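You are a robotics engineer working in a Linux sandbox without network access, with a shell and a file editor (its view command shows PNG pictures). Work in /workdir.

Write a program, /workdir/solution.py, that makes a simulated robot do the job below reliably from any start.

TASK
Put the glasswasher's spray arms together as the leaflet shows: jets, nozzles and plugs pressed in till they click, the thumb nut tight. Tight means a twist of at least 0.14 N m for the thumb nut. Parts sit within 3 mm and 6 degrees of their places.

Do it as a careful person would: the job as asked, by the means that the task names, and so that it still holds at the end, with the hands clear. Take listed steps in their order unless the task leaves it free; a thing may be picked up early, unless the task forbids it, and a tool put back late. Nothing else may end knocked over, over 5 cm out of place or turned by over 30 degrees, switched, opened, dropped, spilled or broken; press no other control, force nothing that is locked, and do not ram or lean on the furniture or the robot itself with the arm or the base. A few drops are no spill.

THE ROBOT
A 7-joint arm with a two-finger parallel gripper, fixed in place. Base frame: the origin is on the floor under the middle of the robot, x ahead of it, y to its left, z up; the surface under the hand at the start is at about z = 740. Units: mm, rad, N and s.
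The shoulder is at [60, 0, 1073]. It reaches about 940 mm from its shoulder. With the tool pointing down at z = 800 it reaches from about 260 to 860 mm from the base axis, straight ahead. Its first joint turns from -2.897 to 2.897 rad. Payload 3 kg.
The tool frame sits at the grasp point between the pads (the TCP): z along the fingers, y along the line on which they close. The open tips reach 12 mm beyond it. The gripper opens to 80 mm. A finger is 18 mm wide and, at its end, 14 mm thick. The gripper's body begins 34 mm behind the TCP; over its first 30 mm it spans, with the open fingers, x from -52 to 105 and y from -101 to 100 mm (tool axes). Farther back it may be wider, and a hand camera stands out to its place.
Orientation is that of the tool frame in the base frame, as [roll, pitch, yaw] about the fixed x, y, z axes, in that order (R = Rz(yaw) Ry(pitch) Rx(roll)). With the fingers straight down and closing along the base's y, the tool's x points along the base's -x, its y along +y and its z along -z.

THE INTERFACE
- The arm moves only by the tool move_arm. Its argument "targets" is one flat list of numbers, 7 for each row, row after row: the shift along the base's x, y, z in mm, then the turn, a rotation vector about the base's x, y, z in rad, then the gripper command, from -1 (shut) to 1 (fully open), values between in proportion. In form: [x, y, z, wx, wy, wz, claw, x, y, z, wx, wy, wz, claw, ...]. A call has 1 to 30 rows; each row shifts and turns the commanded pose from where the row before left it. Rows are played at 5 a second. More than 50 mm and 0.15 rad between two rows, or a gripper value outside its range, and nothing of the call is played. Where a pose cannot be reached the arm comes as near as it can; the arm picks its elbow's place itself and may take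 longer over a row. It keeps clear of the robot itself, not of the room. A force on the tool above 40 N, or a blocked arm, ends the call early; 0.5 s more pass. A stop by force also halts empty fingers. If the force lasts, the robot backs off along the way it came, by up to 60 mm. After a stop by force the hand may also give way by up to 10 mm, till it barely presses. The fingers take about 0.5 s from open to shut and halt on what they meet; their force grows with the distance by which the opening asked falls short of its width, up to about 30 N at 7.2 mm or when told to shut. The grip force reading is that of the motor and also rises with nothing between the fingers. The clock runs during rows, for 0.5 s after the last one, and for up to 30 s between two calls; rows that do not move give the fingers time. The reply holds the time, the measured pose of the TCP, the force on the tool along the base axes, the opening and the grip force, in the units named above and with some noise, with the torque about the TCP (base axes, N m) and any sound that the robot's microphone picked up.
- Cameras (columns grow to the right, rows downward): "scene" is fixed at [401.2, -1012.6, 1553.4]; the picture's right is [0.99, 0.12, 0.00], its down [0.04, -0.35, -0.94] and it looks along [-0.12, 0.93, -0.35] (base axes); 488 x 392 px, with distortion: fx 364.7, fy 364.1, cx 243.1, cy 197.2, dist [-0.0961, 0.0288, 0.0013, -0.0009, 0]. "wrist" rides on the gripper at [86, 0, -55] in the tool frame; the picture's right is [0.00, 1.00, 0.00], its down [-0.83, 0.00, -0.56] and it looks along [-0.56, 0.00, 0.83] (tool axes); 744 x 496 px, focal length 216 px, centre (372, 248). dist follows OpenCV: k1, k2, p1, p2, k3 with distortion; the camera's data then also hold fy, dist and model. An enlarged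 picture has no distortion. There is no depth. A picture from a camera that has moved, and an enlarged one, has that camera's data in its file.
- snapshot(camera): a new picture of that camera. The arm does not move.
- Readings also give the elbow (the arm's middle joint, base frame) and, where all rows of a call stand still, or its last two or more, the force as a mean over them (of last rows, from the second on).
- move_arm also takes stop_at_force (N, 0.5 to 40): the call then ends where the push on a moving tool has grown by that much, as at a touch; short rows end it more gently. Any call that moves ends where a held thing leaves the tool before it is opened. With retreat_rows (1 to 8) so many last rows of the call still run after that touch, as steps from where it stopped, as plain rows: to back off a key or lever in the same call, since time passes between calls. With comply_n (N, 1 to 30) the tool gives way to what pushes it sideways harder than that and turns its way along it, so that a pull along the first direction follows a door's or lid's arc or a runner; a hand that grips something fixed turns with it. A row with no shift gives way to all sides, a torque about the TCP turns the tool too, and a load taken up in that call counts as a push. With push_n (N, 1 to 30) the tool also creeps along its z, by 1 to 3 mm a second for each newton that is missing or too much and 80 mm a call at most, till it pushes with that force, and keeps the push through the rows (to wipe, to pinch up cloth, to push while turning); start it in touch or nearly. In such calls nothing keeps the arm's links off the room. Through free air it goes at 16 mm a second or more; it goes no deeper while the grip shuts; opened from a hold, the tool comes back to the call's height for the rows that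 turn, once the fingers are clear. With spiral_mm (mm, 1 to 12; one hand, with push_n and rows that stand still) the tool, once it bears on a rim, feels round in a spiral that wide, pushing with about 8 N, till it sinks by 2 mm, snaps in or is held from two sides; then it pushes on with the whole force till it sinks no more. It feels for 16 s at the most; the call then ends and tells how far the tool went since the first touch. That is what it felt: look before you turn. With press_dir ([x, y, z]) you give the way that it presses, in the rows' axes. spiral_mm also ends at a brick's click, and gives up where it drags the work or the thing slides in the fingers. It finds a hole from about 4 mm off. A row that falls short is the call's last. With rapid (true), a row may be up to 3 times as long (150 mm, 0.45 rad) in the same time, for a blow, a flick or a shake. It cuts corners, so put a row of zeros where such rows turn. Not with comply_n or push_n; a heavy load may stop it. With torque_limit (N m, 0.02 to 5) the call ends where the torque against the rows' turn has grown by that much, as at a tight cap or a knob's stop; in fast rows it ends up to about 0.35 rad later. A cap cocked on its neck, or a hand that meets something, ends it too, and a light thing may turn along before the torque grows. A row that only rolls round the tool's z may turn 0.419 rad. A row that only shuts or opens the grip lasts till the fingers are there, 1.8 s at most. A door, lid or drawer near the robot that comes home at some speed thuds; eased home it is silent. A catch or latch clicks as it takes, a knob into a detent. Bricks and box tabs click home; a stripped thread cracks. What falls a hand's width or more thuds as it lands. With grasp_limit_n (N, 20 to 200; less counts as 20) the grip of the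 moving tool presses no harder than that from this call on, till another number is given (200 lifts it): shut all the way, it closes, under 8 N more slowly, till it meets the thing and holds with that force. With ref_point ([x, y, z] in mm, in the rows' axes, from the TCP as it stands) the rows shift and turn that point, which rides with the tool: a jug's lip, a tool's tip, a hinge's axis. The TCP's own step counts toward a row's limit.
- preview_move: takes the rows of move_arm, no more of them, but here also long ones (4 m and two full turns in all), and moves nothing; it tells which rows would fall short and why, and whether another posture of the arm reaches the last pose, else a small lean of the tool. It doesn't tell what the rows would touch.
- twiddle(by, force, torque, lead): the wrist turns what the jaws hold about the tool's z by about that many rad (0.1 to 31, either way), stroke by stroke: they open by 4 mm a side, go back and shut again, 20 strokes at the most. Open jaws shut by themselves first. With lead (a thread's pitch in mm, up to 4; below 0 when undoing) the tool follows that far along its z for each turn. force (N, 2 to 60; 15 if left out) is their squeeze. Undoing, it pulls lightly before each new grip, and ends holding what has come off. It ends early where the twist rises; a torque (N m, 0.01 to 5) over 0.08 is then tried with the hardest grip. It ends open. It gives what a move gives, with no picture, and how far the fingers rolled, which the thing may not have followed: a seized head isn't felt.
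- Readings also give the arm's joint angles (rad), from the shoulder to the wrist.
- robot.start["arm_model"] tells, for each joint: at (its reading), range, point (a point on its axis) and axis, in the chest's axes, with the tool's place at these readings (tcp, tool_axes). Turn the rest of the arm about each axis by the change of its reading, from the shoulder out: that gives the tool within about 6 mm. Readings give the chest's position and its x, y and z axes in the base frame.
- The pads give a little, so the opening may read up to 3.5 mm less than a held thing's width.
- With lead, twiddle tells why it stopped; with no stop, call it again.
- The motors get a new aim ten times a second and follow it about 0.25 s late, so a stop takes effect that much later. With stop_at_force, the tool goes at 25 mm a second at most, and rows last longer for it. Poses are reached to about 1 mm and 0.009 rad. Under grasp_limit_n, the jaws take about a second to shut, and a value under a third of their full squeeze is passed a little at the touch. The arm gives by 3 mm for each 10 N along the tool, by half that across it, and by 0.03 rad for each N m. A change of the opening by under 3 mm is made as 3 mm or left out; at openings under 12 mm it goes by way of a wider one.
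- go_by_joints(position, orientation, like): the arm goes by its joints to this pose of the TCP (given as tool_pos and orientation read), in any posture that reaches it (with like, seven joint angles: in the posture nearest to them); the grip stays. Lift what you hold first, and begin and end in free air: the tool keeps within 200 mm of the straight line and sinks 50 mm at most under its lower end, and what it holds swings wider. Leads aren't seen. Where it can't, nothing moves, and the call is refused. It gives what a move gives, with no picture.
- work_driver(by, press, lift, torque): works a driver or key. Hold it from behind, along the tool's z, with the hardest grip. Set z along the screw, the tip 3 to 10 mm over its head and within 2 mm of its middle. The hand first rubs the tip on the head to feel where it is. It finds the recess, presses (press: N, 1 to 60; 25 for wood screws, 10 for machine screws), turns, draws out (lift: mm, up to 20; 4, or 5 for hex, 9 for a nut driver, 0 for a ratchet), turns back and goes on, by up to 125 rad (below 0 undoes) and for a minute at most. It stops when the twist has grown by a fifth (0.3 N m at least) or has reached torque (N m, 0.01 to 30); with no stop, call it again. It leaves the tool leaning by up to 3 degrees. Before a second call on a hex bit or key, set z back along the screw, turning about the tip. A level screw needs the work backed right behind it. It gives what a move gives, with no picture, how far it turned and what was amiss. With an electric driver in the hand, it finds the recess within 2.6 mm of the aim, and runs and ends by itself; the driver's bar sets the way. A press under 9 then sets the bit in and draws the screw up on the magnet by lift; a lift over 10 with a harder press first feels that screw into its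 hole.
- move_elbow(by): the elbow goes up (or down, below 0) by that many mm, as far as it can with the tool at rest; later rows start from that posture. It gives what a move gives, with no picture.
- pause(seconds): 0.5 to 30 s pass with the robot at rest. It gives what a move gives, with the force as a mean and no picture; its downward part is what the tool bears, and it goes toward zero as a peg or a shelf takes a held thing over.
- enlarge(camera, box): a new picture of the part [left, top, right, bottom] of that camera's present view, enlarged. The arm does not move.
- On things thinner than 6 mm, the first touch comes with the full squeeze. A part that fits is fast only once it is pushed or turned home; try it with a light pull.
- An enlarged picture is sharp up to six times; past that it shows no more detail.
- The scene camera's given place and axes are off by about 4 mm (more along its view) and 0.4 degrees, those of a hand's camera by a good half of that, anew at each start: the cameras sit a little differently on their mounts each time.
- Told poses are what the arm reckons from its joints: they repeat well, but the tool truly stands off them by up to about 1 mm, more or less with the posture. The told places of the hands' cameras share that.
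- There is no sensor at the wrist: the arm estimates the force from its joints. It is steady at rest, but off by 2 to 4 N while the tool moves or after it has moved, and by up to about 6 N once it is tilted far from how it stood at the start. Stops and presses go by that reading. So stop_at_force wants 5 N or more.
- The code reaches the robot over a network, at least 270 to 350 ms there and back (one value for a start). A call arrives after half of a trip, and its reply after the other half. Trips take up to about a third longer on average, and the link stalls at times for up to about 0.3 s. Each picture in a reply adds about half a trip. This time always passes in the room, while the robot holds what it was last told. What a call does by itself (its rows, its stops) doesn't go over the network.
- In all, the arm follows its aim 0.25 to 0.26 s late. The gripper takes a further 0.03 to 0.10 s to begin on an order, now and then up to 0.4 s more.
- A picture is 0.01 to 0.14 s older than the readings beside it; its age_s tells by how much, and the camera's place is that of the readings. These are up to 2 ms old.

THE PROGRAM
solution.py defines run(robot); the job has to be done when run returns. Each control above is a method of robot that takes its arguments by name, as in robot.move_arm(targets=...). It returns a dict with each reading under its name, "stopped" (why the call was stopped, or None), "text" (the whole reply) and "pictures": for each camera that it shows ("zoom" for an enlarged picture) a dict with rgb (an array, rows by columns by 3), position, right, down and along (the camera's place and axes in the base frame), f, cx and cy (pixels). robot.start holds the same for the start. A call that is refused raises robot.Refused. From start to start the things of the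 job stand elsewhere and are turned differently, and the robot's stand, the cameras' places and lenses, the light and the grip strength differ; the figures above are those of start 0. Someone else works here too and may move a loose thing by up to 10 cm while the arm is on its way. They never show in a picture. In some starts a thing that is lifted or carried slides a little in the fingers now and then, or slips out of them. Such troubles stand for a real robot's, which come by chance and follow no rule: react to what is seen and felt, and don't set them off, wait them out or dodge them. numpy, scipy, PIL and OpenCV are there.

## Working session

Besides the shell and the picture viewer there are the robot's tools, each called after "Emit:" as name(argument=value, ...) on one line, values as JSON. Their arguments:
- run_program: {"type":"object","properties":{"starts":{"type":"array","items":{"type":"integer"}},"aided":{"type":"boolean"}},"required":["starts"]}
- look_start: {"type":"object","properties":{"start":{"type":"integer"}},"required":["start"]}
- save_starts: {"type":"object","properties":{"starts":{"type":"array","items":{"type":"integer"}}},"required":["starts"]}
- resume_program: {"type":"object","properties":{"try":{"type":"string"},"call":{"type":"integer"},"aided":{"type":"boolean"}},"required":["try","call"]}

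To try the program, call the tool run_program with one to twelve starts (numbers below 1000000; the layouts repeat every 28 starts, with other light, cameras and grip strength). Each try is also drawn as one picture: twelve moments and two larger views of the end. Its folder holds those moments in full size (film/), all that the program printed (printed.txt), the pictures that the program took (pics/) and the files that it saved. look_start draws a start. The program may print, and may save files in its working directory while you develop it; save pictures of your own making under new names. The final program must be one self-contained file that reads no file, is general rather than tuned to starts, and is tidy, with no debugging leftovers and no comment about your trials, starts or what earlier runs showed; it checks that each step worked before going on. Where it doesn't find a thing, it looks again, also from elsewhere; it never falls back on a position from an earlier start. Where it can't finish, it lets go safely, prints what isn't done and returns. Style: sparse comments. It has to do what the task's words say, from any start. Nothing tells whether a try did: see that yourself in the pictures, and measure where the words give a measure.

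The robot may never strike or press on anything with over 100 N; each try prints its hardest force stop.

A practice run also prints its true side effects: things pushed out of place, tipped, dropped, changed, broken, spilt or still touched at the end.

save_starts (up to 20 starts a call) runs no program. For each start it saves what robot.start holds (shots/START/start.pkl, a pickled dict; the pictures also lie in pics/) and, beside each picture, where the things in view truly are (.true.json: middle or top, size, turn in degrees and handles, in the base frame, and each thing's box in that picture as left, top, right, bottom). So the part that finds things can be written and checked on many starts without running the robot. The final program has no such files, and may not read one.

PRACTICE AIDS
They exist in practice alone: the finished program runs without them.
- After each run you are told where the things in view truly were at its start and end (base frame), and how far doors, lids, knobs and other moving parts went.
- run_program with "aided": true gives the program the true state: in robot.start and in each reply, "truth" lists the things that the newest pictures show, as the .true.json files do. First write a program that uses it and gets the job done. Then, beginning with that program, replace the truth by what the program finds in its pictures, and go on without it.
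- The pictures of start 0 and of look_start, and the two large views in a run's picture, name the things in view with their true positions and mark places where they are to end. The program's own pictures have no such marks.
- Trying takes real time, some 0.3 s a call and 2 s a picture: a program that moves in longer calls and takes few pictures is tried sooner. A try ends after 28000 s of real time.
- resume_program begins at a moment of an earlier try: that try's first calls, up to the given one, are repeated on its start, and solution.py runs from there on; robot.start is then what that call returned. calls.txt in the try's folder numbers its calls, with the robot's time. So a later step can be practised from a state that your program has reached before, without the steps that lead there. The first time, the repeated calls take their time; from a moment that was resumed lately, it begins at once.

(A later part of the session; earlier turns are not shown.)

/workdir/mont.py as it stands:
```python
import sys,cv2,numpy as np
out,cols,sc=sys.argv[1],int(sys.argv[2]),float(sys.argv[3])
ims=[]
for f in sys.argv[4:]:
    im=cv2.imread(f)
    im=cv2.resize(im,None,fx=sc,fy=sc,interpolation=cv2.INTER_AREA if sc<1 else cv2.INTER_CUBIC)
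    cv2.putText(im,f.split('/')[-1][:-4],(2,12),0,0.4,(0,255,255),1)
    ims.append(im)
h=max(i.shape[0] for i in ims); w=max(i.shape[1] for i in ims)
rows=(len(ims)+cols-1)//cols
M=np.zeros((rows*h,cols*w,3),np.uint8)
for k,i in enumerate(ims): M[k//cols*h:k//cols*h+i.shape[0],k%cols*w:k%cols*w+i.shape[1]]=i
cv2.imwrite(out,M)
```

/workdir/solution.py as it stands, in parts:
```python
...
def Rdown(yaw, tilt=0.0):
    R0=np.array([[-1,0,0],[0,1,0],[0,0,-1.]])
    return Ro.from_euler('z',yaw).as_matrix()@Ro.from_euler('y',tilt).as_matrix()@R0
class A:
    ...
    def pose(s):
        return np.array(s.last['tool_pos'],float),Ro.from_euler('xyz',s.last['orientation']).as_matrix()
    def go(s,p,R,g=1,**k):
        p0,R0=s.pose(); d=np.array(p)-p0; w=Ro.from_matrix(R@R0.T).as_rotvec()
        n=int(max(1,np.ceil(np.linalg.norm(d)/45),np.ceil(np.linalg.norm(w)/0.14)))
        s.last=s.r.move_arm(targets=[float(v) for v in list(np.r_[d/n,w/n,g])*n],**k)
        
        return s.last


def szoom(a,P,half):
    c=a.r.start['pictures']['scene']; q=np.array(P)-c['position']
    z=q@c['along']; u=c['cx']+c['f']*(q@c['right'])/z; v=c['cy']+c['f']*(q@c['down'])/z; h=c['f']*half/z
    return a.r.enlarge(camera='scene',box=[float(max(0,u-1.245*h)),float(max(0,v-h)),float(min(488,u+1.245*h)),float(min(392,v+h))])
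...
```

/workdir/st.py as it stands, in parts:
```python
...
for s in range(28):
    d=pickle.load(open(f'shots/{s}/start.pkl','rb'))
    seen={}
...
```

Emit:
run_program(starts=[1], aided=true)

```text
start 1: the program ran to its end; ended at 14 s after 15 calls; force stops 0; side effects: none; picture: runs/006_start1/film.png
truly, at the start (base frame, mm): spray arm hub middle [297.0, 482.0, 806.0], turned -65.0 degrees; wash arm middle [241.0, 652.0, 772.0], turned -139.0 degrees; rinse arm middle [160.0, 745.0, 753.0], turned 44.0 degrees; bearing bush middle [600.0, 359.0, 750.0], turned -48.0 degrees; arm spacer middle [668.0, 285.0, 754.0], turned -48.0 degrees; thrust washer middle [744.0, 268.0, 749.0], turned -177.0 degrees; wash jet middle [669.0, 458.0, 756.0], turned -18.0 degrees; wash jet middle [502.0, 221.0, 761.0], turned -48.0 degrees; wash jet middle [654.0, 372.0, 756.0], turned 132.0 degrees; wash jet middle [580.0, 109.0, 754.0], turned -64.0 degrees; wash jet middle [659.0, 347.0, 754.0], turned 146.0 degrees; wash jet middle [581.0, 415.0, 756.0], turned 122.0 degrees; end plug middle [714.0, 174.0, 752.0], turned 106.0 degrees; end plug middle [519.0, 355.0, 756.0], turned -151.0 degrees; rinse nozzle middle [486.0, 190.0, 752.0], turned 54.0 degrees; rinse nozzle middle [550.0, 127.0, 752.0], turned 42.0 degrees
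truly, at the end (base frame, mm): spray arm hub middle [297.0, 482.0, 806.0], turned -65.0 degrees; wash arm middle [241.0, 652.0, 772.0], turned -139.0 degrees; rinse arm middle [160.0, 745.0, 753.0], turned 44.0 degrees; bearing bush middle [600.0, 359.0, 750.0], turned -48.0 degrees; arm spacer middle [668.0, 285.0, 754.0], turned -48.0 degrees; thrust washer middle [744.0, 268.0, 749.0], turned -177.0 degrees; wash jet middle [502.0, 221.0, 761.0], turned -48.0 degrees; wash jet middle [580.0, 109.0, 754.0], turned -64.0 degrees; end plug middle [714.0, 174.0, 752.0], turned 106.0 degrees; end plug middle [519.0, 355.0, 756.0], turned -151.0 degrees; rinse nozzle middle [486.0, 190.0, 752.0], turned 54.0 degrees; rinse nozzle middle [550.0, 127.0, 752.0], turned 42.0 degrees; rinse nozzle middle [569.0, 215.0, 762.0], turned -48.0 degrees; rinse nozzle middle [603.0, 178.0, 762.0], turned -48.0 degrees; thumb nut middle [723.0, 366.0, 754.0], turned 174.0 degrees
```

```bash
cd /workdir; ls runs/006_start1; cat > g.py <<'E'
import pickle,numpy as np,cv2
L=pickle.load(open('runs/006_start1/grip.pkl','rb'))
def proj(c,P):
    q=P-np.array(c['position']); z=q@c['along']
    return np.array([c['cx']+c['f']*(q@c['right'])/z,c['cy']+c['f']*(q@c['down'])/z])
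out=[]
for i,(p,R,c,w) in enumerate(L):
    if c['rgb'].shape[1]==744: continue
    im=cv2.resize(c['rgb'][...,::-1],None,fx=1.5,fy=1.5,interpolation=cv2.INTER_CUBIC)
    ax=0 if i<3 else 1
    step=20 if c['f']<1200 else 10
    for x in range(-120,121,step):
        for z in range(-200,21,step):
            P=p+R[:,ax]*x+R[:,2]*z
            u=(proj(c,P)+.5)*1.5-.5
            cv2.circle(im,tuple(np.round(u).astype(int)),2 if x==0 or z==0 else 1,(0,0,255) if x==0 or z==0 else (0,255,255),-1)
    print(i,c['f'],w)
    out.append(im)
out=[out[k] for k in (0,1,2,4)]
cv2.imwrite('pics/m.png',np.vstack([np.hstack(out[:2]),np.hstack(out[2:4])]))
E
python3 g.py
```

```text
calls.txt
film
film.png
grip.pkl
pics
printed.txt
solution.py
0 676.3 79.9
1 1796.1 79.9
3 677.7 79.9
5 676.9 0.0
6 1798.9 0.0
8 676.6 21.8
9 1793.2 21.8
```

View /workdir/pics/m.png

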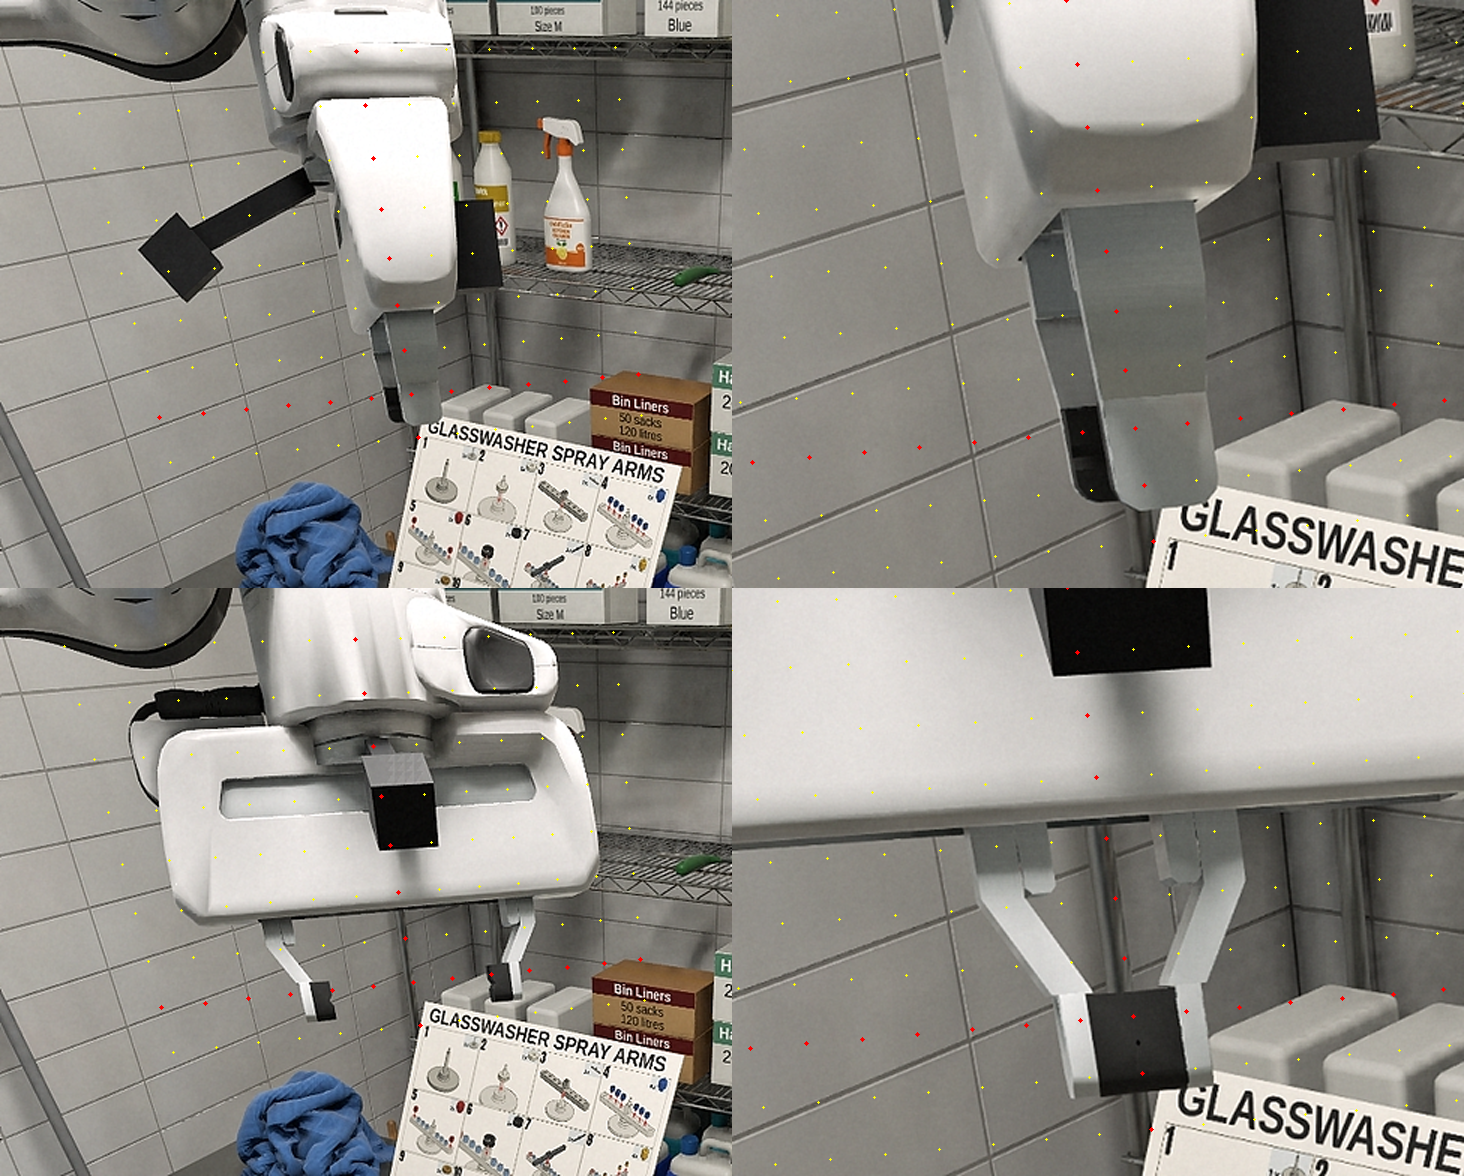

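```bash
cd /workdir; python3 - <<'E'
import pickle
for s in range(0,28,3):
    d=pickle.load(open(f'shots/{s}/start.pkl','rb')); c=d['pictures']['wrist']
    import numpy as np
    from scipy.spatial.transform import Rotation as Ro
    R=Ro.from_euler('xyz',d['orientation']).as_matrix()
    print(s,c['f'],c['cx'],c['cy'],c.get('dist'),np.round(R.T@(np.array(c['position'])-d['tool_pos']),1),np.round(R.T@c['along'],3),np.round(R.T@c['right'],3))
s=open('solution.py').read()
s=s[:s.index('def szoom')]+'''
def zoom(a,P,half):
    p,R=a.pose()
    c=p+R@np.array([86,0,-55.]); q=R.T@(np.array(P,float)-c)
    z=q@np.array([-.56,0,.83]); x=q[1]; y=q@np.array([-.83,0,-.56])
    u=372+216*x/z; v=248+216*y/z; h=max(216*half/z,41)
    return a.r.enlarge(camera='wrist',box=[float(max(0,u-1.5*h)),float(max(0,v-h)),float(min(744,u+1.5*h)),float(min(496,v+h))])
def run(robot):
    a=A(robot); L=[]
    y=np.radians(45)
    a.go([500,250,900],Rdown(y))
    f=open('log.txt','w')
    def t(rows,**k):
        a.last=robot.move_arm(targets=[float(v) for r in rows for v in r],**k)
        print(rows[0],len(rows),k,a.last['clock'],a.last['tool_pos'],a.last['orientation'],a.last['force'],a.last['width'],file=f)
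    z=[0,0,0,0,0,0,1]
    t([z]);t([z]);t([z,z,z])
    for i in range(5): t([[0.3,0,0,0,0,0,1]])
    for i in range(4): t([[-0.3,0.3,0,0,0,0,1]])
    for i in range(4): t([[0,0,-0.3,0.003,0,0,1]])
    for i in range(3): t([[0,0,-10,0,0,0,1]])
    for i in range(3): t([[10,0,10,0,0,0,1]])
    print(a.last['text'],list(a.last),file=f)
    r=robot.preview_move(targets=[100,100,0,0,0,0,1, 300,100,0,0,0,0,1]); print(r,file=f)
    r=robot.preview_move(targets=[10,10,0,0,0,0,1]); print(r,file=f)
    r=robot.preview_move(targets=[10,10,0,0,0,3.,1,0,0,0,0,0,2.,1]); print(r,file=f)
    C=np.array([640,215,758.])
    for yaw,tilt,dist in [(0,.3,200),(1.3,.3,200),(2.6,.3,200),(-1.3,.3,200),(0,.55,170),(0,0,200)]:
        R=Rdown(y+yaw,tilt)
        cam=C-R@np.array([-.56,0,.83])*dist
        if yaw==-1.3: a.go(a.pose()[0],Rdown(y+.7,.3))
        a.go(cam-R@np.array([86,0,-55.]),R)
        r=zoom(a,C,100); L.append((a.pose(),r['pictures']['zoom'],r['truth']))
    print({k:v for k,v in r.items() if k not in('pictures','truth')},file=f)
    pickle.dump(L,open('cal.pkl','wb'))
'''
open('solution.py','w').write(s)
E
```

```text
0 216.1 372.0 248.0 None [ 85.9  -0.3 -54.3] [-0.561  0.001  0.828] [0.002 1.    0.001]
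3 216.1 372.0 248.0 None [ 85.4  -1.1 -54.4] [-0.563  0.     0.827] [0.001 1.    0.   ]
6 216.1 372.0 248.0 None [ 86.2  -0.2 -53.9] [-0.564  0.001  0.826] [0.002 1.    0.   ]
9 216.1 372.0 248.0 None [ 85.5   1.1 -54.4] [-0.562  0.001  0.827] [ 0.     1.    -0.001]
12 216.1 372.0 248.0 None [ 85.5   0.7 -54.1] [-0.562 -0.     0.827] [-0.001  1.     0.   ]
15 216.1 372.0 248.0 None [ 84.9  -0.4 -53.9] [-0.563  0.002  0.827] [-0.     1.    -0.002]
18 216.1 372.0 248.0 None [ 86.2   0.5 -54.2] [-0.563 -0.002  0.827] [-0.001  1.     0.002]
21 216.1 372.0 248.0 None [ 84.7   0.3 -54.2] [-0.563  0.001  0.826] [ 0.001  1.    -0.001]
24 216.1 372.0 248.0 None [ 86.5   0.1 -54.1] [-0.562 -0.     0.827] [-0.  1.  0.]
27 216.1 372.0 248.0 None [ 86.8  -0.1 -54.4] [-0.563  0.002  0.826] [-0.     1.    -0.003]
```

Emit:
run_program(starts=[0], aided=true)

```text
start 0: the program ran to its end; ended at 50 s after 39 calls; force stops 0; side effects: none; picture: runs/007_start0/film.png
truly, at the start (base frame, mm): spray arm hub middle [484.0, 575.0, 806.0], turned 6.0 degrees; wash arm middle [291.0, 711.0, 772.0], turned 48.0 degrees; rinse arm middle [217.0, 778.0, 753.0], turned 48.0 degrees; bearing bush middle [745.0, 373.0, 750.0], turned 105.0 degrees; arm spacer middle [759.0, 279.0, 754.0], turned 31.0 degrees; thrust washer middle [713.0, 431.0, 749.0], turned -77.0 degrees; wash jet middle [806.0, 194.0, 752.0], turned 133.0 degrees; wash jet middle [583.0, 209.0, 761.0], turned -45.0 degrees; wash jet middle [773.0, 216.0, 754.0], turned -63.0 degrees; wash jet middle [615.0, 241.0, 761.0], turned -45.0 degrees; wash jet middle [770.0, 157.0, 752.0], turned -92.0 degrees; wash jet middle [532.0, 326.0, 752.0], turned -115.0 degrees; end plug middle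 [844.0, 322.0, 756.0], turned 79.0 degrees; end plug middle [629.0, 393.0, 763.0], turned 79.0 degrees; rinse nozzle middle [556.0, 191.0, 752.0], turned 75.0 degrees; rinse nozzle middle [713.0, 147.0, 752.0], turned 130.0 degrees
truly, at the end (base frame, mm): spray arm hub middle [484.0, 575.0, 806.0], turned 6.0 degrees; wash arm middle [291.0, 711.0, 772.0], turned 48.0 degrees; rinse arm middle [217.0, 778.0, 753.0], turned 48.0 degrees; bearing bush middle [745.0, 373.0, 750.0], turned 105.0 degrees; arm spacer middle [759.0, 279.0, 754.0], turned 31.0 degrees; thrust washer middle [713.0, 431.0, 749.0], turned -77.0 degrees; wash jet middle [806.0, 194.0, 752.0], turned 133.0 degrees; wash jet middle [583.0, 209.0, 761.0], turned -45.0 degrees; wash jet middle [773.0, 216.0, 754.0], turned -63.0 degrees; wash jet middle [615.0, 241.0, 761.0], turned -45.0 degrees; wash jet middle [770.0, 157.0, 752.0], turned -92.0 degrees; wash jet middle [532.0, 326.0, 752.0], turned -115.0 degrees; end plug middle [844.0, 322.0, 756.0], turned 79.0 degrees; end plug middle [629.0, 393.0, 763.0], turned 79.0 degrees; rinse nozzle middle [556.0, 191.0, 752.0], turned 75.0 degrees; rinse nozzle middle [713.0, 147.0, 752.0], turned 130.0 degrees
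```

```bash
cd /workdir; cat runs/007_start0/log.txt; python3 mont.py pics/m.png 3 0.65 runs/007_start0/pics/*zoom.png
```

```text
[0, 0, 0, 0, 0, 0, 1] 1 {} 3.3 [500.3, 249.6, 900.0] [3.14, -0.002, -2.356] [0.1, -3.2, 2.4] 80.0
[0, 0, 0, 0, 0, 0, 1] 1 {} 4.5 [500.3, 249.6, 900.0] [3.14, -0.002, -2.356] [0.1, -3.2, 2.4] 80.0
[0, 0, 0, 0, 0, 0, 1] 3 {} 5.9 [500.4, 249.6, 900.0] [3.14, -0.002, -2.356] [0.2, -3.2, 2.5] 80.0
[0.3, 0, 0, 0, 0, 0, 1] 1 {} 7.0 [500.3, 249.6, 900.0] [3.14, -0.002, -2.356] [0.1, -3.0, 2.7] 80.0
[0.3, 0, 0, 0, 0, 0, 1] 1 {} 8.1 [500.4, 249.6, 900.0] [3.14, -0.002, -2.356] [0.2, -3.2, 2.6] 80.0
[0.3, 0, 0, 0, 0, 0, 1] 1 {} 9.2 [501.3, 249.8, 900.1] [3.14, -0.002, -2.356] [0.4, -2.3, 2.4] 80.0
[0.3, 0, 0, 0, 0, 0, 1] 1 {} 10.2 [501.3, 249.8, 900.1] [3.14, -0.002, -2.356] [0.3, -2.3, 2.4] 80.0
[0.3, 0, 0, 0, 0, 0, 1] 1 {} 11.3 [501.3, 249.8, 900.1] [3.14, -0.002, -2.356] [0.3, -2.2, 2.4] 80.0
[-0.3, 0.3, 0, 0, 0, 0, 1] 1 {} 12.5 [501.3, 249.8, 900.1] [3.14, -0.002, -2.356] [0.1, -2.2, 2.1] 80.0
[-0.3, 0.3, 0, 0, 0, 0, 1] 1 {} 13.5 [501.1, 251.0, 900.1] [3.14, -0.002, -2.356] [0.8, -1.8, 2.2] 80.0
[-0.3, 0.3, 0, 0, 0, 0, 1] 1 {} 14.6 [501.1, 250.9, 900.1] [3.14, -0.002, -2.356] [0.8, -1.5, 2.1] 80.0
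[-0.3, 0.3, 0, 0, 0, 0, 1] 1 {} 15.7 [501.1, 250.9, 900.1] [3.14, -0.002, -2.356] [1.0, -1.6, 1.9] 80.0
[0, 0, -0.3, 0.003, 0, 0, 1] 1 {} 16.7 [501.1, 250.9, 900.1] [3.14, -0.002, -2.356] [0.9, -1.6, 2.0] 80.0
[0, 0, -0.3, 0.003, 0, 0, 1] 1 {} 17.8 [500.2, 250.4, 898.9] [3.14, -0.002, -2.356] [-0.6, -0.5, 1.2] 80.0
[0, 0, -0.3, 0.003, 0, 0, 1] 1 {} 18.8 [500.7, 250.9, 899.0] [3.133, 0.003, -2.356] [-2.0, -1.2, 1.2] 80.0
[0, 0, -0.3, 0.003, 0, 0, 1] 1 {} 19.9 [500.7, 250.9, 899.1] [3.133, 0.003, -2.356] [-2.1, -1.3, 0.9] 80.0
[0, 0, -10, 0, 0, 0, 1] 1 {} 20.9 [500.8, 250.8, 888.8] [3.133, 0.003, -2.356] [-1.1, -1.3, 0.8] 80.0
[0, 0, -10, 0, 0, 0, 1] 1 {} 21.9 [500.9, 250.7, 879.0] [3.133, 0.003, -2.356] [-1.4, -0.8, 0.7] 80.0
[0, 0, -10, 0, 0, 0, 1] 1 {} 23.0 [500.7, 250.4, 868.5] [3.133, 0.003, -2.358] [-0.6, -1.8, 2.4] 80.0
[10, 0, 10, 0, 0, 0, 1] 1 {} 24.1 [510.5, 250.7, 878.7] [3.133, 0.003, -2.356] [-0.5, -2.5, 1.1] 80.0
[10, 0, 10, 0, 0, 0, 1] 1 {} 25.1 [520.5, 251.1, 888.5] [3.133, 0.003, -2.356] [1.0, -2.6, 2.0] 80.0
[10, 0, 10, 0, 0, 0, 1] 1 {} 26.1 [530.3, 250.8, 898.5] [3.133, 0.003, -2.356] [-0.5, -2.2, 1.5] 80.0
clock: 26.1
tool_pos: [530.3, 250.8, 898.5]
orientation: [3.133, 0.003, -2.356]
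force: [-0.5, -2.2, 1.5]
moment: [0.26, 0.02, 0.01]
width: 80.0
gripper_force: 0.1
joint angles: [0.782, 0.229, -0.29, 2.281, 0.122, 0.646, -0.386]
elbow: [181.9, 87.9, 1363.1]
joints allow a turn about the tool's z of: [2.967, -3.316]
chest position: [-0.0, 0.1, 1073.1]
chest axes: [[1.0, 0.0, 0.0], [0.0, 1.0, 0.0], [0.0, 0.0, 1.0]] ['stopped', 'text', 'clock', 'tool_pos', 'orientation', 'force', 'moment', 'width', 'gripper_force', 'joint angles', 'elbow', "joints allow a turn about the tool's z of", 'chest position', 'chest axes', 'truth', 'pictures']
{'stopped': None, 'text': 'would fall short: row 2 (row 2: the arm is stretched; short by 175.0 mm and 0.0 rad; no clear posture reaches the last pose from here)', 'would fall short': 'row 2 (row 2: the arm is stretched; short by 175.0 mm and 0.0 rad; no clear posture reaches the last pose from here)', 'truth': [{'name': 'spray arm hub', 'centre': [484.0, 575.0, 806.0], 'size': [140.0, 140.0, 132.0], 'yaw': 6.0, 'tilt': 0, 'foot_top_z': [740.0, 872.0]}, {'name': 'wash arm', 'centre': [291.0, 711.0, 772.0], 'size': [312.0, 36.0, 56.0], 'yaw': 48.0, 'tilt': 0, 'foot_top_z': [744.0, 800.0]}, {'name': 'rinse arm', 'centre': [217.0, 778.0, 753.0], 'size': [284.0, 40.0, 18.0], 'yaw': 48.0, 'tilt': 0, 'foot_top_z': [744.0, 762.0]}, {'name': 'bearing bush', 'centre': [745.0, 373.0, 750.0], 'size': [40.0, 40.0, 12.0], 'yaw': 105.0, 'tilt': 0, 'foot_top_z': [744.0, 756.0]}, {'name': 'arm spacer', 'centre': [759.0, 279.0, 754.0], 'size': [44.0, 44.0, 20.0], 'yaw': 31.0, 'tilt': 0, 'foot_top_z': [744.0, 764.0]}, {'name': 'thrust washer', 'centre': [713.0, 431.0, 749.0], 'size': [34.0, 34.0, 10.0], 'yaw': -77.0, 'tilt': 0, 'foot_top_z': [744.0, 754.0]}, {'name': 'wash jet', 'centre': [806.0, 194.0, 752.0], 'size': [21.0, 21.0, 25.0],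 'yaw': 133.0, 'tilt': 0, 'foot_top_z': [740.0, 765.0]}, {'name': 'wash jet', 'centre': [583.0, 209.0, 761.0], 'size': [21.0, 21.0, 25.0], 'yaw': -45.0, 'tilt': 0, 'foot_top_z': [749.0, 774.0]}, {'name': 'wash jet', 'centre': [773.0, 216.0, 754.0], 'size': [21.0, 21.0, 25.0], 'yaw': -63.0, 'tilt': 90, 'foot_top_z': [741.0, 767.0]}, {'name': 'wash jet', 'centre': [615.0, 241.0, 761.0], 'size': [21.0, 21.0, 25.0], 'yaw': -45.0, 'tilt': 0, 'foot_top_z': [749.0, 774.0]}, {'name': 'wash jet', 'centre': [770.0, 157.0, 752.0], 'size': [21.0, 21.0, 25.0], 'yaw': -92.0, 'tilt': 0, 'foot_top_z': [740.0, 765.0]}, {'name': 'wash jet', 'centre': [532.0, 326.0, 752.0], 'size': [21.0, 21.0, 25.0], 'yaw': -115.0, 'tilt': 0, 'foot_top_z': [740.0, 765.0]}, {'name': 'end plug', 'centre': [844.0, 322.0, 756.0], 'size': [24.0, 24.0, 24.0], 'yaw': 79.0, 'tilt': 180, 'foot_top_z': [744.0, 768.0]}, {'name': 'end plug', 'centre': [629.0, 393.0, 763.0], 'size': [24.0, 24.0, 24.0], 'yaw': 79.0, 'tilt': 0, 'foot_top_z': [751.0, 775.0]}, {'name': 'rinse nozzle', 'centre': [556.0, 191.0, 752.0], 'size': [17.0, 17.0, 27.0], 'yaw': 75.0, 'tilt': 90, 'foot_top_z': [742.0, 763.0]}, {'name': 'rinse nozzle', 'centre': [713.0, 147.0, 752.0], 'size': [17.0, 17.0, 27.0], 'yaw': 130.0, 'tilt': 90, 'foot_top_z': [742.0, 763.0]}], 'pictures': {}}
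{'stopped': None, 'text': 'every row is in reach', 'every row is in reach': '', 'truth': [{'name': 'spray arm hub', 'centre': [484.0, 575.0, 806.0], 'size': [140.0, 140.0, 132.0], 'yaw': 6.0, 'tilt': 0, 'foot_top_z': [740.0, 872.0]}, {'name': 'wash arm', 'centre': [291.0, 711.0, 772.0], 'size': [312.0, 36.0, 56.0], 'yaw': 48.0, 'tilt': 0, 'foot_top_z': [744.0, 800.0]}, {'name': 'rinse arm', 'centre': [217.0, 778.0, 753.0], 'size': [284.0, 40.0, 18.0], 'yaw': 48.0, 'tilt': 0, 'foot_top_z': [744.0, 762.0]}, {'name': 'bearing bush', 'centre': [745.0, 373.0, 750.0], 'size': [40.0, 40.0, 12.0], 'yaw': 105.0, 'tilt': 0, 'foot_top_z': [744.0, 756.0]}, {'name': 'arm spacer', 'centre': [759.0, 279.0, 754.0], 'size': [44.0, 44.0, 20.0], 'yaw': 31.0, 'tilt': 0, 'foot_top_z': [744.0, 764.0]}, {'name': 'thrust washer', 'centre': [713.0, 431.0, 749.0], 'size': [34.0, 34.0, 10.0], 'yaw': -77.0, 'tilt': 0, 'foot_top_z': [744.0, 754.0]}, {'name': 'wash jet', 'centre': [806.0, 194.0, 752.0], 'size': [21.0, 21.0, 25.0], 'yaw': 133.0, 'tilt': 0, 'foot_top_z': [740.0, 765.0]}, {'name': 'wash jet', 'centre': [583.0, 209.0, 761.0], 'size': [21.0, 21.0, 25.0], 'yaw': -45.0, 'tilt': 0, 'foot_top_z': [749.0, 774.0]}, {'name': 'wash jet', 'centre': [773.0, 216.0, 754.0], 'size': [21.0, 21.0, 25.0], 'yaw': -63.0, 'tilt': 90, 'foot_top_z': [741.0, 767.0]}, {'name': 'wash jet', 'centre': [615.0, 241.0, 761.0], 'size': [21.0, 21.0, 25.0], 'yaw': -45.0, 'tilt': 0, 'foot_top_z': [749.0, 774.0]}, {'name': 'wash jet', 'centre': [770.0, 157.0, 752.0], 'size': [21.0, 21.0, 25.0], 'yaw': -92.0, 'tilt': 0, 'foot_top_z': [740.0, 765.0]}, {'name': 'wash jet', 'centre': [532.0, 326.0, 752.0], 'size': [21.0, 21.0, 25.0], 'yaw': -115.0, 'tilt': 0, 'foot_top_z': [740.0, 765.0]}, {'name': 'end plug', 'centre': [844.0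, 322.0, 756.0], 'size': [24.0, 24.0, 24.0], 'yaw': 79.0, 'tilt': 180, 'foot_top_z': [744.0, 768.0]}, {'name': 'end plug', 'centre': [629.0, 393.0, 763.0], 'size': [24.0, 24.0, 24.0], 'yaw': 79.0, 'tilt': 0, 'foot_top_z': [751.0, 775.0]}, {'name': 'rinse nozzle', 'centre': [556.0, 191.0, 752.0], 'size': [17.0, 17.0, 27.0], 'yaw': 75.0, 'tilt': 90, 'foot_top_z': [742.0, 763.0]}, {'name': 'rinse nozzle', 'centre': [713.0, 147.0, 752.0], 'size': [17.0, 17.0, 27.0], 'yaw': 130.0, 'tilt': 90, 'foot_top_z': [742.0, 763.0]}], 'pictures': {}}
{'stopped': None, 'text': 'would fall short: row 2 (row 2: joint 7 at its end (1 is at the shoulder); short by 0.0 mm and 0.838 rad; another posture of the arm reaches the last pose)', 'would fall short': 'row 2 (row 2: joint 7 at its end (1 is at the shoulder); short by 0.0 mm and 0.838 rad; another posture of the arm reaches the last pose)', 'truth': [{'name': 'spray arm hub', 'centre': [484.0, 575.0, 806.0], 'size': [140.0, 140.0, 132.0], 'yaw': 6.0, 'tilt': 0, 'foot_top_z': [740.0, 872.0]}, {'name': 'wash arm', 'centre': [291.0, 711.0, 772.0], 'size': [312.0, 36.0, 56.0], 'yaw': 48.0, 'tilt': 0, 'foot_top_z': [744.0, 800.0]}, {'name': 'rinse arm', 'centre': [217.0, 778.0, 753.0], 'size': [284.0, 40.0, 18.0], 'yaw': 48.0, 'tilt': 0, 'foot_top_z': [744.0, 762.0]}, {'name': 'bearing bush', 'centre': [745.0, 373.0, 750.0], 'size': [40.0, 40.0, 12.0], 'yaw': 105.0, 'tilt': 0, 'foot_top_z': [744.0, 756.0]}, {'name': 'arm spacer', 'centre': [759.0, 279.0, 754.0], 'size': [44.0, 44.0, 20.0], 'yaw': 31.0, 'tilt': 0, 'foot_top_z': [744.0, 764.0]}, {'name': 'thrust washer', 'centre': [713.0, 431.0, 749.0], 'size': [34.0, 34.0, 10.0], 'yaw': -77.0, 'tilt': 0, 'foot_top_z': [744.0, 754.0]}, {'name': 'wash jet', 'centre': [806.0, 194.0, 752.0], 'size':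 [21.0, 21.0, 25.0], 'yaw': 133.0, 'tilt': 0, 'foot_top_z': [740.0, 765.0]}, {'name': 'wash jet', 'centre': [583.0, 209.0, 761.0], 'size': [21.0, 21.0, 25.0], 'yaw': -45.0, 'tilt': 0, 'foot_top_z': [749.0, 774.0]}, {'name': 'wash jet', 'centre': [773.0, 216.0, 754.0], 'size': [21.0, 21.0, 25.0], 'yaw': -63.0, 'tilt': 90, 'foot_top_z': [741.0, 767.0]}, {'name': 'wash jet', 'centre': [615.0, 241.0, 761.0], 'size': [21.0, 21.0, 25.0], 'yaw': -45.0, 'tilt': 0, 'foot_top_z': [749.0, 774.0]}, {'name': 'wash jet', 'centre': [770.0, 157.0, 752.0], 'size': [21.0, 21.0, 25.0], 'yaw': -92.0, 'tilt': 0, 'foot_top_z': [740.0, 765.0]}, {'name': 'wash jet', 'centre': [532.0, 326.0, 752.0], 'size': [21.0, 21.0, 25.0], 'yaw': -115.0, 'tilt': 0, 'foot_top_z': [740.0, 765.0]}, {'name': 'end plug', 'centre': [844.0, 322.0, 756.0], 'size': [24.0, 24.0, 24.0], 'yaw': 79.0, 'tilt': 180, 'foot_top_z': [744.0, 768.0]}, {'name': 'end plug', 'centre': [629.0, 393.0, 763.0], 'size': [24.0, 24.0, 24.0], 'yaw': 79.0, 'tilt': 0, 'foot_top_z': [751.0, 775.0]}, {'name': 'rinse nozzle', 'centre': [556.0, 191.0, 752.0], 'size': [17.0, 17.0, 27.0], 'yaw': 75.0, 'tilt': 90, 'foot_top_z': [742.0, 763.0]}, {'name': 'rinse nozzle', 'centre': [713.0, 147.0, 752.0], 'size': [17.0, 17.0, 27.0], 'yaw': 130.0, 'tilt': 90, 'foot_top_z': [742.0, 763.0]}], 'pictures': {}}
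{'stopped': None, 'text': '2.30 times; it has an f, cx and cy of its own', '2.30 times; it has an f, cx and cy of its own': ''}
```

View /workdir/pics/m.png

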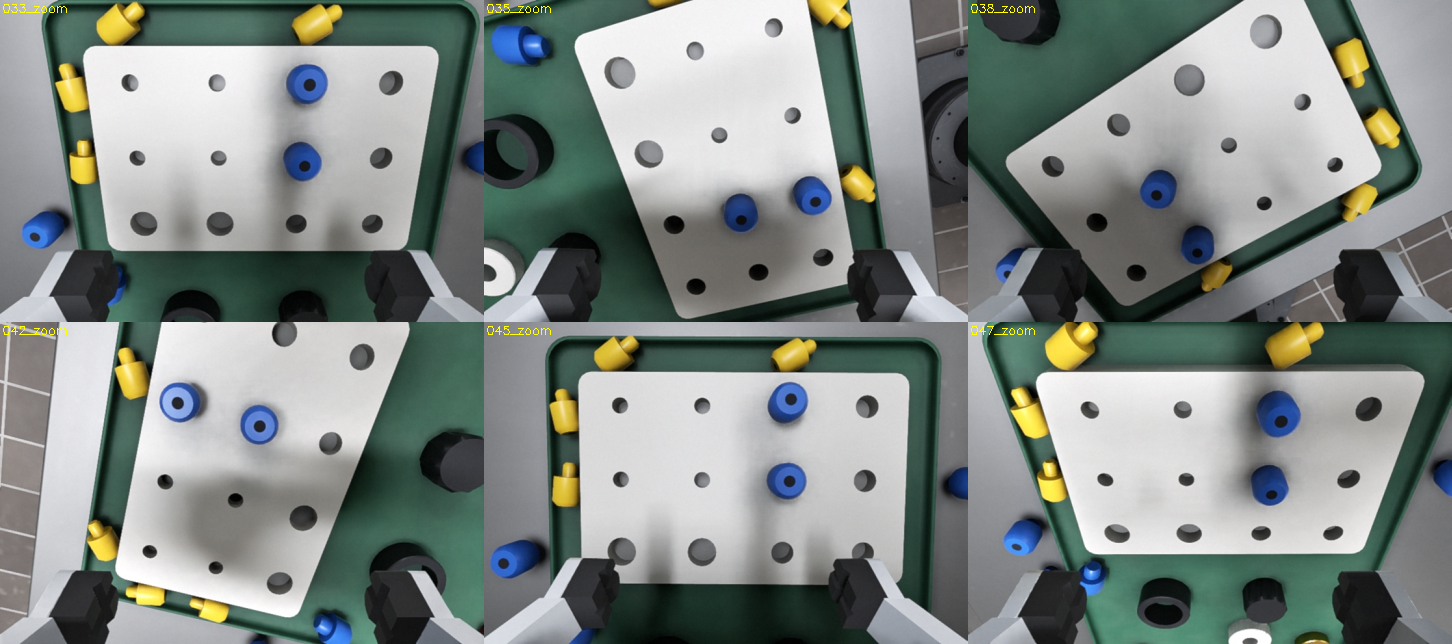

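```bash
mkdir -p /workdir/dev; cd /workdir; cat > dev/b.py <<'E'
import numpy as np,cv2,json,pickle
from scipy.spatial.transform import Rotation as Ro
from scipy.optimize import least_squares
from scipy.ndimage import map_coordinates
def load(f):
    c=json.load(open(f[:-4]+'.json')); c['rgb']=cv2.imread(f)[...,::-1].copy(); return c
class V:
    def __init__(s,c,cal=np.zeros(7)):
        s.c=c; s.rgb=c['rgb']; U,_,W=np.linalg.svd(np.array([c['right'],c['down'],c['along']]).T); s.A0=U@W; s.set(cal)
    def set(s,cal):
        c=s.c; s.A=s.A0@Ro.from_rotvec(cal[:3]).as_matrix(); s.o=np.array(c['position'])+s.A0@cal[3:6]; s.f=c['f']*(1+cal[6]); s.pp=np.array([c['cx'],c['cy']])-.5
        return s
    def proj(s,P):
        q=(np.asarray(P,float)-s.o)@s.A; return s.pp+s.f*q[...,:2]/q[...,2:]
    def back(s,uv,z):
        uv=np.asarray(uv,float); d=np.concatenate([(uv-s.pp)/s.f,np.ones(uv.shape[:-1]+(1,))],-1)@s.A.T
        return s.o+d*((z-s.o[2])/d[...,2:])
    def ortho(s,C,z,half,res,yaw=0):
        g=np.arange(-half,half,res)+res/2; X,Y=np.meshgrid(g,-g); c,n=np.cos(yaw),np.sin(yaw)
        uv=s.proj(np.stack([C[0]+c*X-n*Y,C[1]+n*X+c*Y,z+0*X],-1)).astype(np.float32)
        return cv2.remap(s.rgb,uv[...,0],uv[...,1],cv2.INTER_CUBIC)
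E
cat > dev/cal.py <<'E'
import sys; sys.path.insert(0,'dev')
from b import *
L=pickle.load(open('runs/007_start0/cal.pkl','rb'))
vs=[V(l[1]) for l in L]
u=np.array([1,1,0])/2**.5; w=np.array([-1,1,0])/2**.5
H=[np.array([583,209,758.])+u*45*i+w*50*j for i in range(3) for j in range(-2,2) if not(j==0 and i<2)]
obs=[]
for k,v in enumerate(vs):
    g=v.rgb.astype(np.float32).mean(2)
    for i,h in enumerate(H):
        c=h.copy(); r=5.5; th=np.linspace(0,2*np.pi,48,endpoint=False); D=np.c_[np.cos(th),np.sin(th),0*th]
        uv=v.proj(h)
        if not(25<uv[0]<720 and 25<uv[1]<470): continue
        # coarse
        gg=np.arange(-11,11,.25); X,Y=np.meshgrid(gg,gg); P=v.proj(np.stack([h[0]+X,h[1]+Y,758+0*X],-1)); I=map_coordinates(g,[P[...,1],P[...,0]],order=1)
        m=I<np.percentile(I,80)*.85
        c[0]+=X[m].mean(); c[1]+=Y[m].mean(); r=(m.sum()/16/np.pi)**.5
        for it in range(3):
            t=np.arange(-1.5,1.51,.05); P=v.proj(c+D[:,None]*(r+t)[None,:,None]); I=map_coordinates(g,[P[...,1],P[...,0]],order=3)
            G=np.diff(I,axis=1); j=G.argmax(1); e=r+t[j]+.025
            A=np.c_[D[:,:2],np.ones(48)]; x=np.linalg.lstsq(A,e,rcond=None)[0]; res=e-A@x; c[:2]+=x[:2]; r=x[2]
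        if res.std()<.12: obs.append((k,i,v.proj(c),r,c.copy()))
print(len(obs))
for i in range(len(H)): print(i,[(o[0],np.round(o[4][:2]-H[i][:2],1).tolist(),round(o[3],2)) for o in obs if o[1]==i])
for usef in(0,1):
  def f(x):
    cal=np.r_[x[:6],x[6]*usef]; P=np.c_[x[8:].reshape(-1,2),np.full(len(H),x[7])]
    for v in vs: v.set(cal)
    return np.concatenate([(vs[k].proj(P[i])-uv)*200/vs[k].f for k,i,uv,*_ in obs]+[x[6:7]*.01,x[3:6]*.01])
  r=least_squares(f,np.r_[np.zeros(7),758,np.array(H)[:,:2].ravel()],x_scale='jac')
  print(np.round(r.x[:8],4),r.fun.std(),np.round(np.sqrt(np.diag(np.linalg.inv(r.jac.T@r.jac)))[:8]*.1,4))
  P=r.x[8:].reshape(-1,2); print(np.round(np.c_[P@u[:2],P@w[:2]],1).tolist())
  for k in range(6): print(k,np.round(r.fun[:-4].reshape(-1,2)[[o[0]==k for o in obs]].mean(0),2))
E
python3 dev/cal.py
```

```text
47
0 [(0, [-1.7, -1.8], np.float64(4.84)), (1, [0.2, -2.2], np.float64(4.86)), (2, [1.0, -0.8], np.float64(4.8)), (3, [-1.8, -0.0], np.float64(4.75)), (4, [-1.3, -2.0], np.float64(4.83)), (5, [-2.3, -1.8], np.float64(4.82))]
1 [(0, [-1.7, -1.8], np.float64(4.87)), (1, [0.2, -2.3], np.float64(4.85)), (2, [1.0, -0.9], np.float64(4.8)), (4, [-1.4, -1.9], np.float64(4.85)), (5, [-2.1, -2.0], np.float64(4.83))]
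2 [(0, [-1.8, -1.8], np.float64(6.85)), (2, [0.6, -0.8], np.float64(6.75)), (4, [-1.7, -1.8], np.float64(6.86)), (5, [-1.8, -2.2], np.float64(6.81))]
3 [(0, [-1.7, -1.8], np.float64(4.82)), (1, [0.1, -2.2], np.float64(4.87)), (2, [1.0, -0.7], np.float64(4.85)), (4, [-1.3, -1.9], np.float64(4.84)), (5, [-2.4, -1.9], np.float64(4.76))]
4 [(0, [-1.7, -1.8], np.float64(4.84)), (1, [0.1, -2.3], np.float64(4.84)), (2, [1.0, -0.8], np.float64(4.85)), (3, [-1.7, -0.1], np.float64(4.8)), (4, [-1.4, -1.8], np.float64(4.87)), (5, [-2.2, -2.1], np.float64(4.77))]
5 [(0, [-1.8, -1.7], np.float64(6.84)), (1, [-0.1, -2.1], np.float64(6.73)), (2, [0.8, -0.7], np.float64(6.76)), (4, [-1.6, -1.6], np.float64(6.85)), (5, [-1.9, -2.3], np.float64(6.79))]
6 [(0, [-1.7, -1.8], np.float64(8.8)), (1, [0.0, -2.3], np.float64(8.82)), (2, [1.0, -0.7], np.float64(8.84)), (3, [-1.9, -0.1], np.float64(8.79)), (5, [-2.6, -2.1], np.float64(8.7))]
7 [(0, [-1.7, -1.8], np.float64(8.81)), (1, [0.1, -2.3], np.float64(8.81)), (2, [1.0, -0.8], np.float64(8.84)), (4, [-1.3, -1.7], np.float64(8.86)), (5, [-2.4, -2.2], np.float64(8.72))]
8 [(1, [0.1, -2.2], np.float64(6.76)), (2, [1.0, -0.8], np.float64(6.84)), (5, [-2.2, -2.3], np.float64(6.7))]
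9 [(1, [-0.0, -2.0], np.float64(6.73)), (3, [-1.8, -0.1], np.float64(6.84)), (5, [-2.0, -2.3], np.float64(6.71))]
[ 2.500000e-03 -1.700000e-03 -3.600000e-03  2.014000e-01  1.654200e+00
  1.870100e+00  0.000000e+00  7.571041e+02] 0.0853729920594595 [8.000e-04 1.300e-03 3.000e-03 2.507e-01 1.545e-01 6.855e-01 1.000e+01
 9.620e-02]
[[559.4, -364.7], [559.2, -314.9], [558.8, -215.1], [604.3, -364.6], [604.1, -314.7], [603.7, -215.0], [649.1, -364.4], [648.9, -314.6], [648.7, -264.7], [648.5, -214.8]]
0 [-0.02 -0.01]
1 [ 0.05 -0.02]
2 [-0.05 -0.02]
3 [0.07 0.06]
4 [ 0.14 -0.  ]
5 [-0.12  0.03]
[ 2.000000e-03 -1.900000e-03 -3.500000e-03  2.298000e-01  1.547400e+00
  1.654600e+00  3.900000e-03  7.571093e+02] 0.08493693150280565 [0.001  0.0013 0.003  0.2534 0.2001 0.7326 0.0045 0.0965]
[[559.5, -364.5], [559.3, -314.8], [558.9, -215.3], [604.3, -364.4], [604.1, -314.7], [603.7, -215.2], [648.9, -364.2], [648.8, -314.5], [648.6, -264.8], [648.4, -215.1]]
0 [-0.02 -0.02]
1 [ 0.05 -0.02]
2 [-0.05 -0.02]
3 [0.07 0.06]
4 [ 0.14 -0.  ]
5 [-0.12  0.03]
```

```bash
cd /workdir; cat > dev/prof.py <<'E'
import sys; sys.path.insert(0,'dev')
from b import *
cal=np.array([2.5e-3,-1.7e-3,-3.6e-3,.2,1.654,1.87,0])
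def frame(a):
    a=a/np.linalg.norm(a); e=np.cross(a,[0,0,1.] if abs(a[2])<.9 else [1.,0,0]); e/=np.linalg.norm(e); return np.c_[e,np.cross(a,e),a]
th=np.linspace(0,2*np.pi,72,endpoint=False)
def outline(v,prof,c,a):
    F=frame(a); hs=[]
    for pi,piece in enumerate(prof):
        P=np.concatenate([c+np.c_[r*np.cos(th),r*np.sin(th),h+0*th]@F.T for r,h in piece]); uv=v.proj(P)
        idx=cv2.convexHull(uv.astype(np.float32),returnPoints=False)[:,0]; hs.append((uv[idx],idx))
    out=[]
    for k,(h,idx) in enumerate(hs):
        for i in range(len(h)):
            j=(i+1)%len(h); d=h[j]-h[i]; l=np.linalg.norm(d); n=np.array([d[1],-d[0]])/l
            if n@(h[i]-h.mean(0))<0: n=-n
            m=max(1,int(l/8))
            for t in (np.arange(m)+.5)/m:
                p=h[i]+t*d
                if any(cv2.pointPolygonTest(o.astype(np.float32),tuple(map(float,p)),True)>-4 for q,(o,_) in enumerate(hs) if q!=k): continue
                out.append((k,idx[i],idx[j],t,p,n))
    return out
def pts(prof,c,a,o):
    F=frame(a); P=[np.concatenate([c+np.c_[r*np.cos(th),r*np.sin(th),h+0*th]@F.T for r,h in piece]) for piece in prof]
    return np.array([P[k][i]*(1-t)+P[k][j]*t for k,i,j,t,*_ in o])
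feat={'b':lambda I:I[...,2]-(I[...,0]+I[...,1])/2,'r':lambda I:I[...,0]-(I[...,2]+I[...,1])/2,'y':lambda I:(I[...,0]*.7+I[...,1]*.3)-I[...,2]}
def fit(col,g0,objs,files):
    vs=[V(load(f),cal) for f in files]; Fs=[cv2.GaussianBlur(feat[col](v.rgb.astype(np.float32)),(0,0),1) for v in vs]
    prof=lambda g:[[(g[0],0),(g[0],g[1]-g[2]),(g[3],g[1])],[(g[4],0),(g[4],-g[5]+g[6]),(g[7],-g[5])]]
    x=np.r_[g0,np.concatenate([np.r_[c,0,0] for c,a in objs])]
    def pose(x,i): y=x[8+5*i:13+5*i]; return y[:3],frame(np.array(objs[i][1],float))@np.r_[y[3:],1]/np.linalg.norm(np.r_[y[3:],1])
    for it,rng in enumerate([4,3,2,1.5,1,1,.7,.7]):
        M=[]
        for i in range(len(objs)):
            c,a=pose(x,i)
            for v,Fi in zip(vs,Fs):
                uv=v.proj(c); z=(c-v.o)@v.A[:,2]
                if z<0 or not(30<uv[0]<714 and 30<uv[1]<466): continue
                o=outline(v,prof(x),c,a); p=np.array([q[4] for q in o]); n=np.array([q[5] for q in o]); s=v.f/z
                t=np.arange(-rng*s-1,rng*s+1,.25); S=p[:,None]+n[:,None]*t[None,:,None]; I=map_coordinates(Fi,[S[...,1],S[...,0]],order=1,mode='nearest')
                G=I[:,:-4]-I[:,4:]; j=G.argmax(1); e=t[j]+.5; ok=G.max(1)>4
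                M.append((i,v,[q for q,k in zip(o,ok) if k],(p+n*e[:,None])[ok],n[ok],s))
        def f(y):
            return np.concatenate([((v.proj(pts(prof(y),*pose(y,i),o))-e)*n).sum(1)/s for i,v,o,e,n,s in M if len(o)]+[(y[:8]-g0)*(10 if it<3 else .05)])
        r=least_squares(f,x,loss='cauchy',f_scale=rng/6,max_nfev=12); x=r.x
    print(col,'R,H,ch,rtop,rs,L,cs,rtip',np.round(x[:8],2),np.median(abs(r.fun)),len(M))
    for i in range(len(objs)): print('  ',*[np.round(q,2) for q in pose(x,i)])
import glob
files=glob.glob('runs/005_start0/pics/01[6-9]*.png')+glob.glob('runs/005_start0/pics/02*.png')+glob.glob('runs/007_start0/pics/*zoom.png')+['runs/004_start0/pics/007_zoom.png']
fit('b',[10.5,16,3,7.5,6,9,1.5,4.5],[([615,241,757],[0,0,1]),([806,194,748],[0,0,1]),([770,157,748],[0,0,1]),([771,213,753.5],[.6,.8,0])],files)
fit('y',[8.5,18,3,6,4,9,1.5,2.5],[([710,143,752],[.57,.82,0]),([552,190,752],[1,.1,0])],files)
fit('r',[12,15,3,9,8,9,1.5,6.5],[([844,322,758],[0,0,-1]),([629,393,759],[0,0,1])],files+['runs/004_start0/pics/005_wrist.png'])
E
python3 dev/prof.py
```

```text
b R,H,ch,rtop,rs,L,cs,rtip [10.25 15.67  3.15  7.83  6.   -0.2   1.5  13.25] 0.12045406421818874 25
   [614.19 239.93 757.16] [ 0. -0.  1.]
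   [803.51 194.88 750.49] [-0.03  0.    1.  ]
   [768.98 157.26 748.28] [0.04 0.01 1.  ]
   [769.13 214.63 754.01] [ 0.9   0.42 -0.1 ]
y R,H,ch,rtop,rs,L,cs,rtip [ 7.45 17.8   3.69  0.25  3.53  9.61  1.45 -2.51] 0.2047489252425332 12
   [709.28 144.83 753.38] [0.72 0.66 0.2 ]
   [551.18 190.63 753.28] [ 0.95 -0.27  0.17]
r R,H,ch,rtop,rs,L,cs,rtip [11.58 15.    3.    9.    8.    7.69  1.5   6.5 ] 0.3396422260874028 7
   [839.45 320.11 759.46] [ 0.38  0.22 -0.9 ]
   [629.04 390.88 759.64] [-0.02  0.16  0.99]
```

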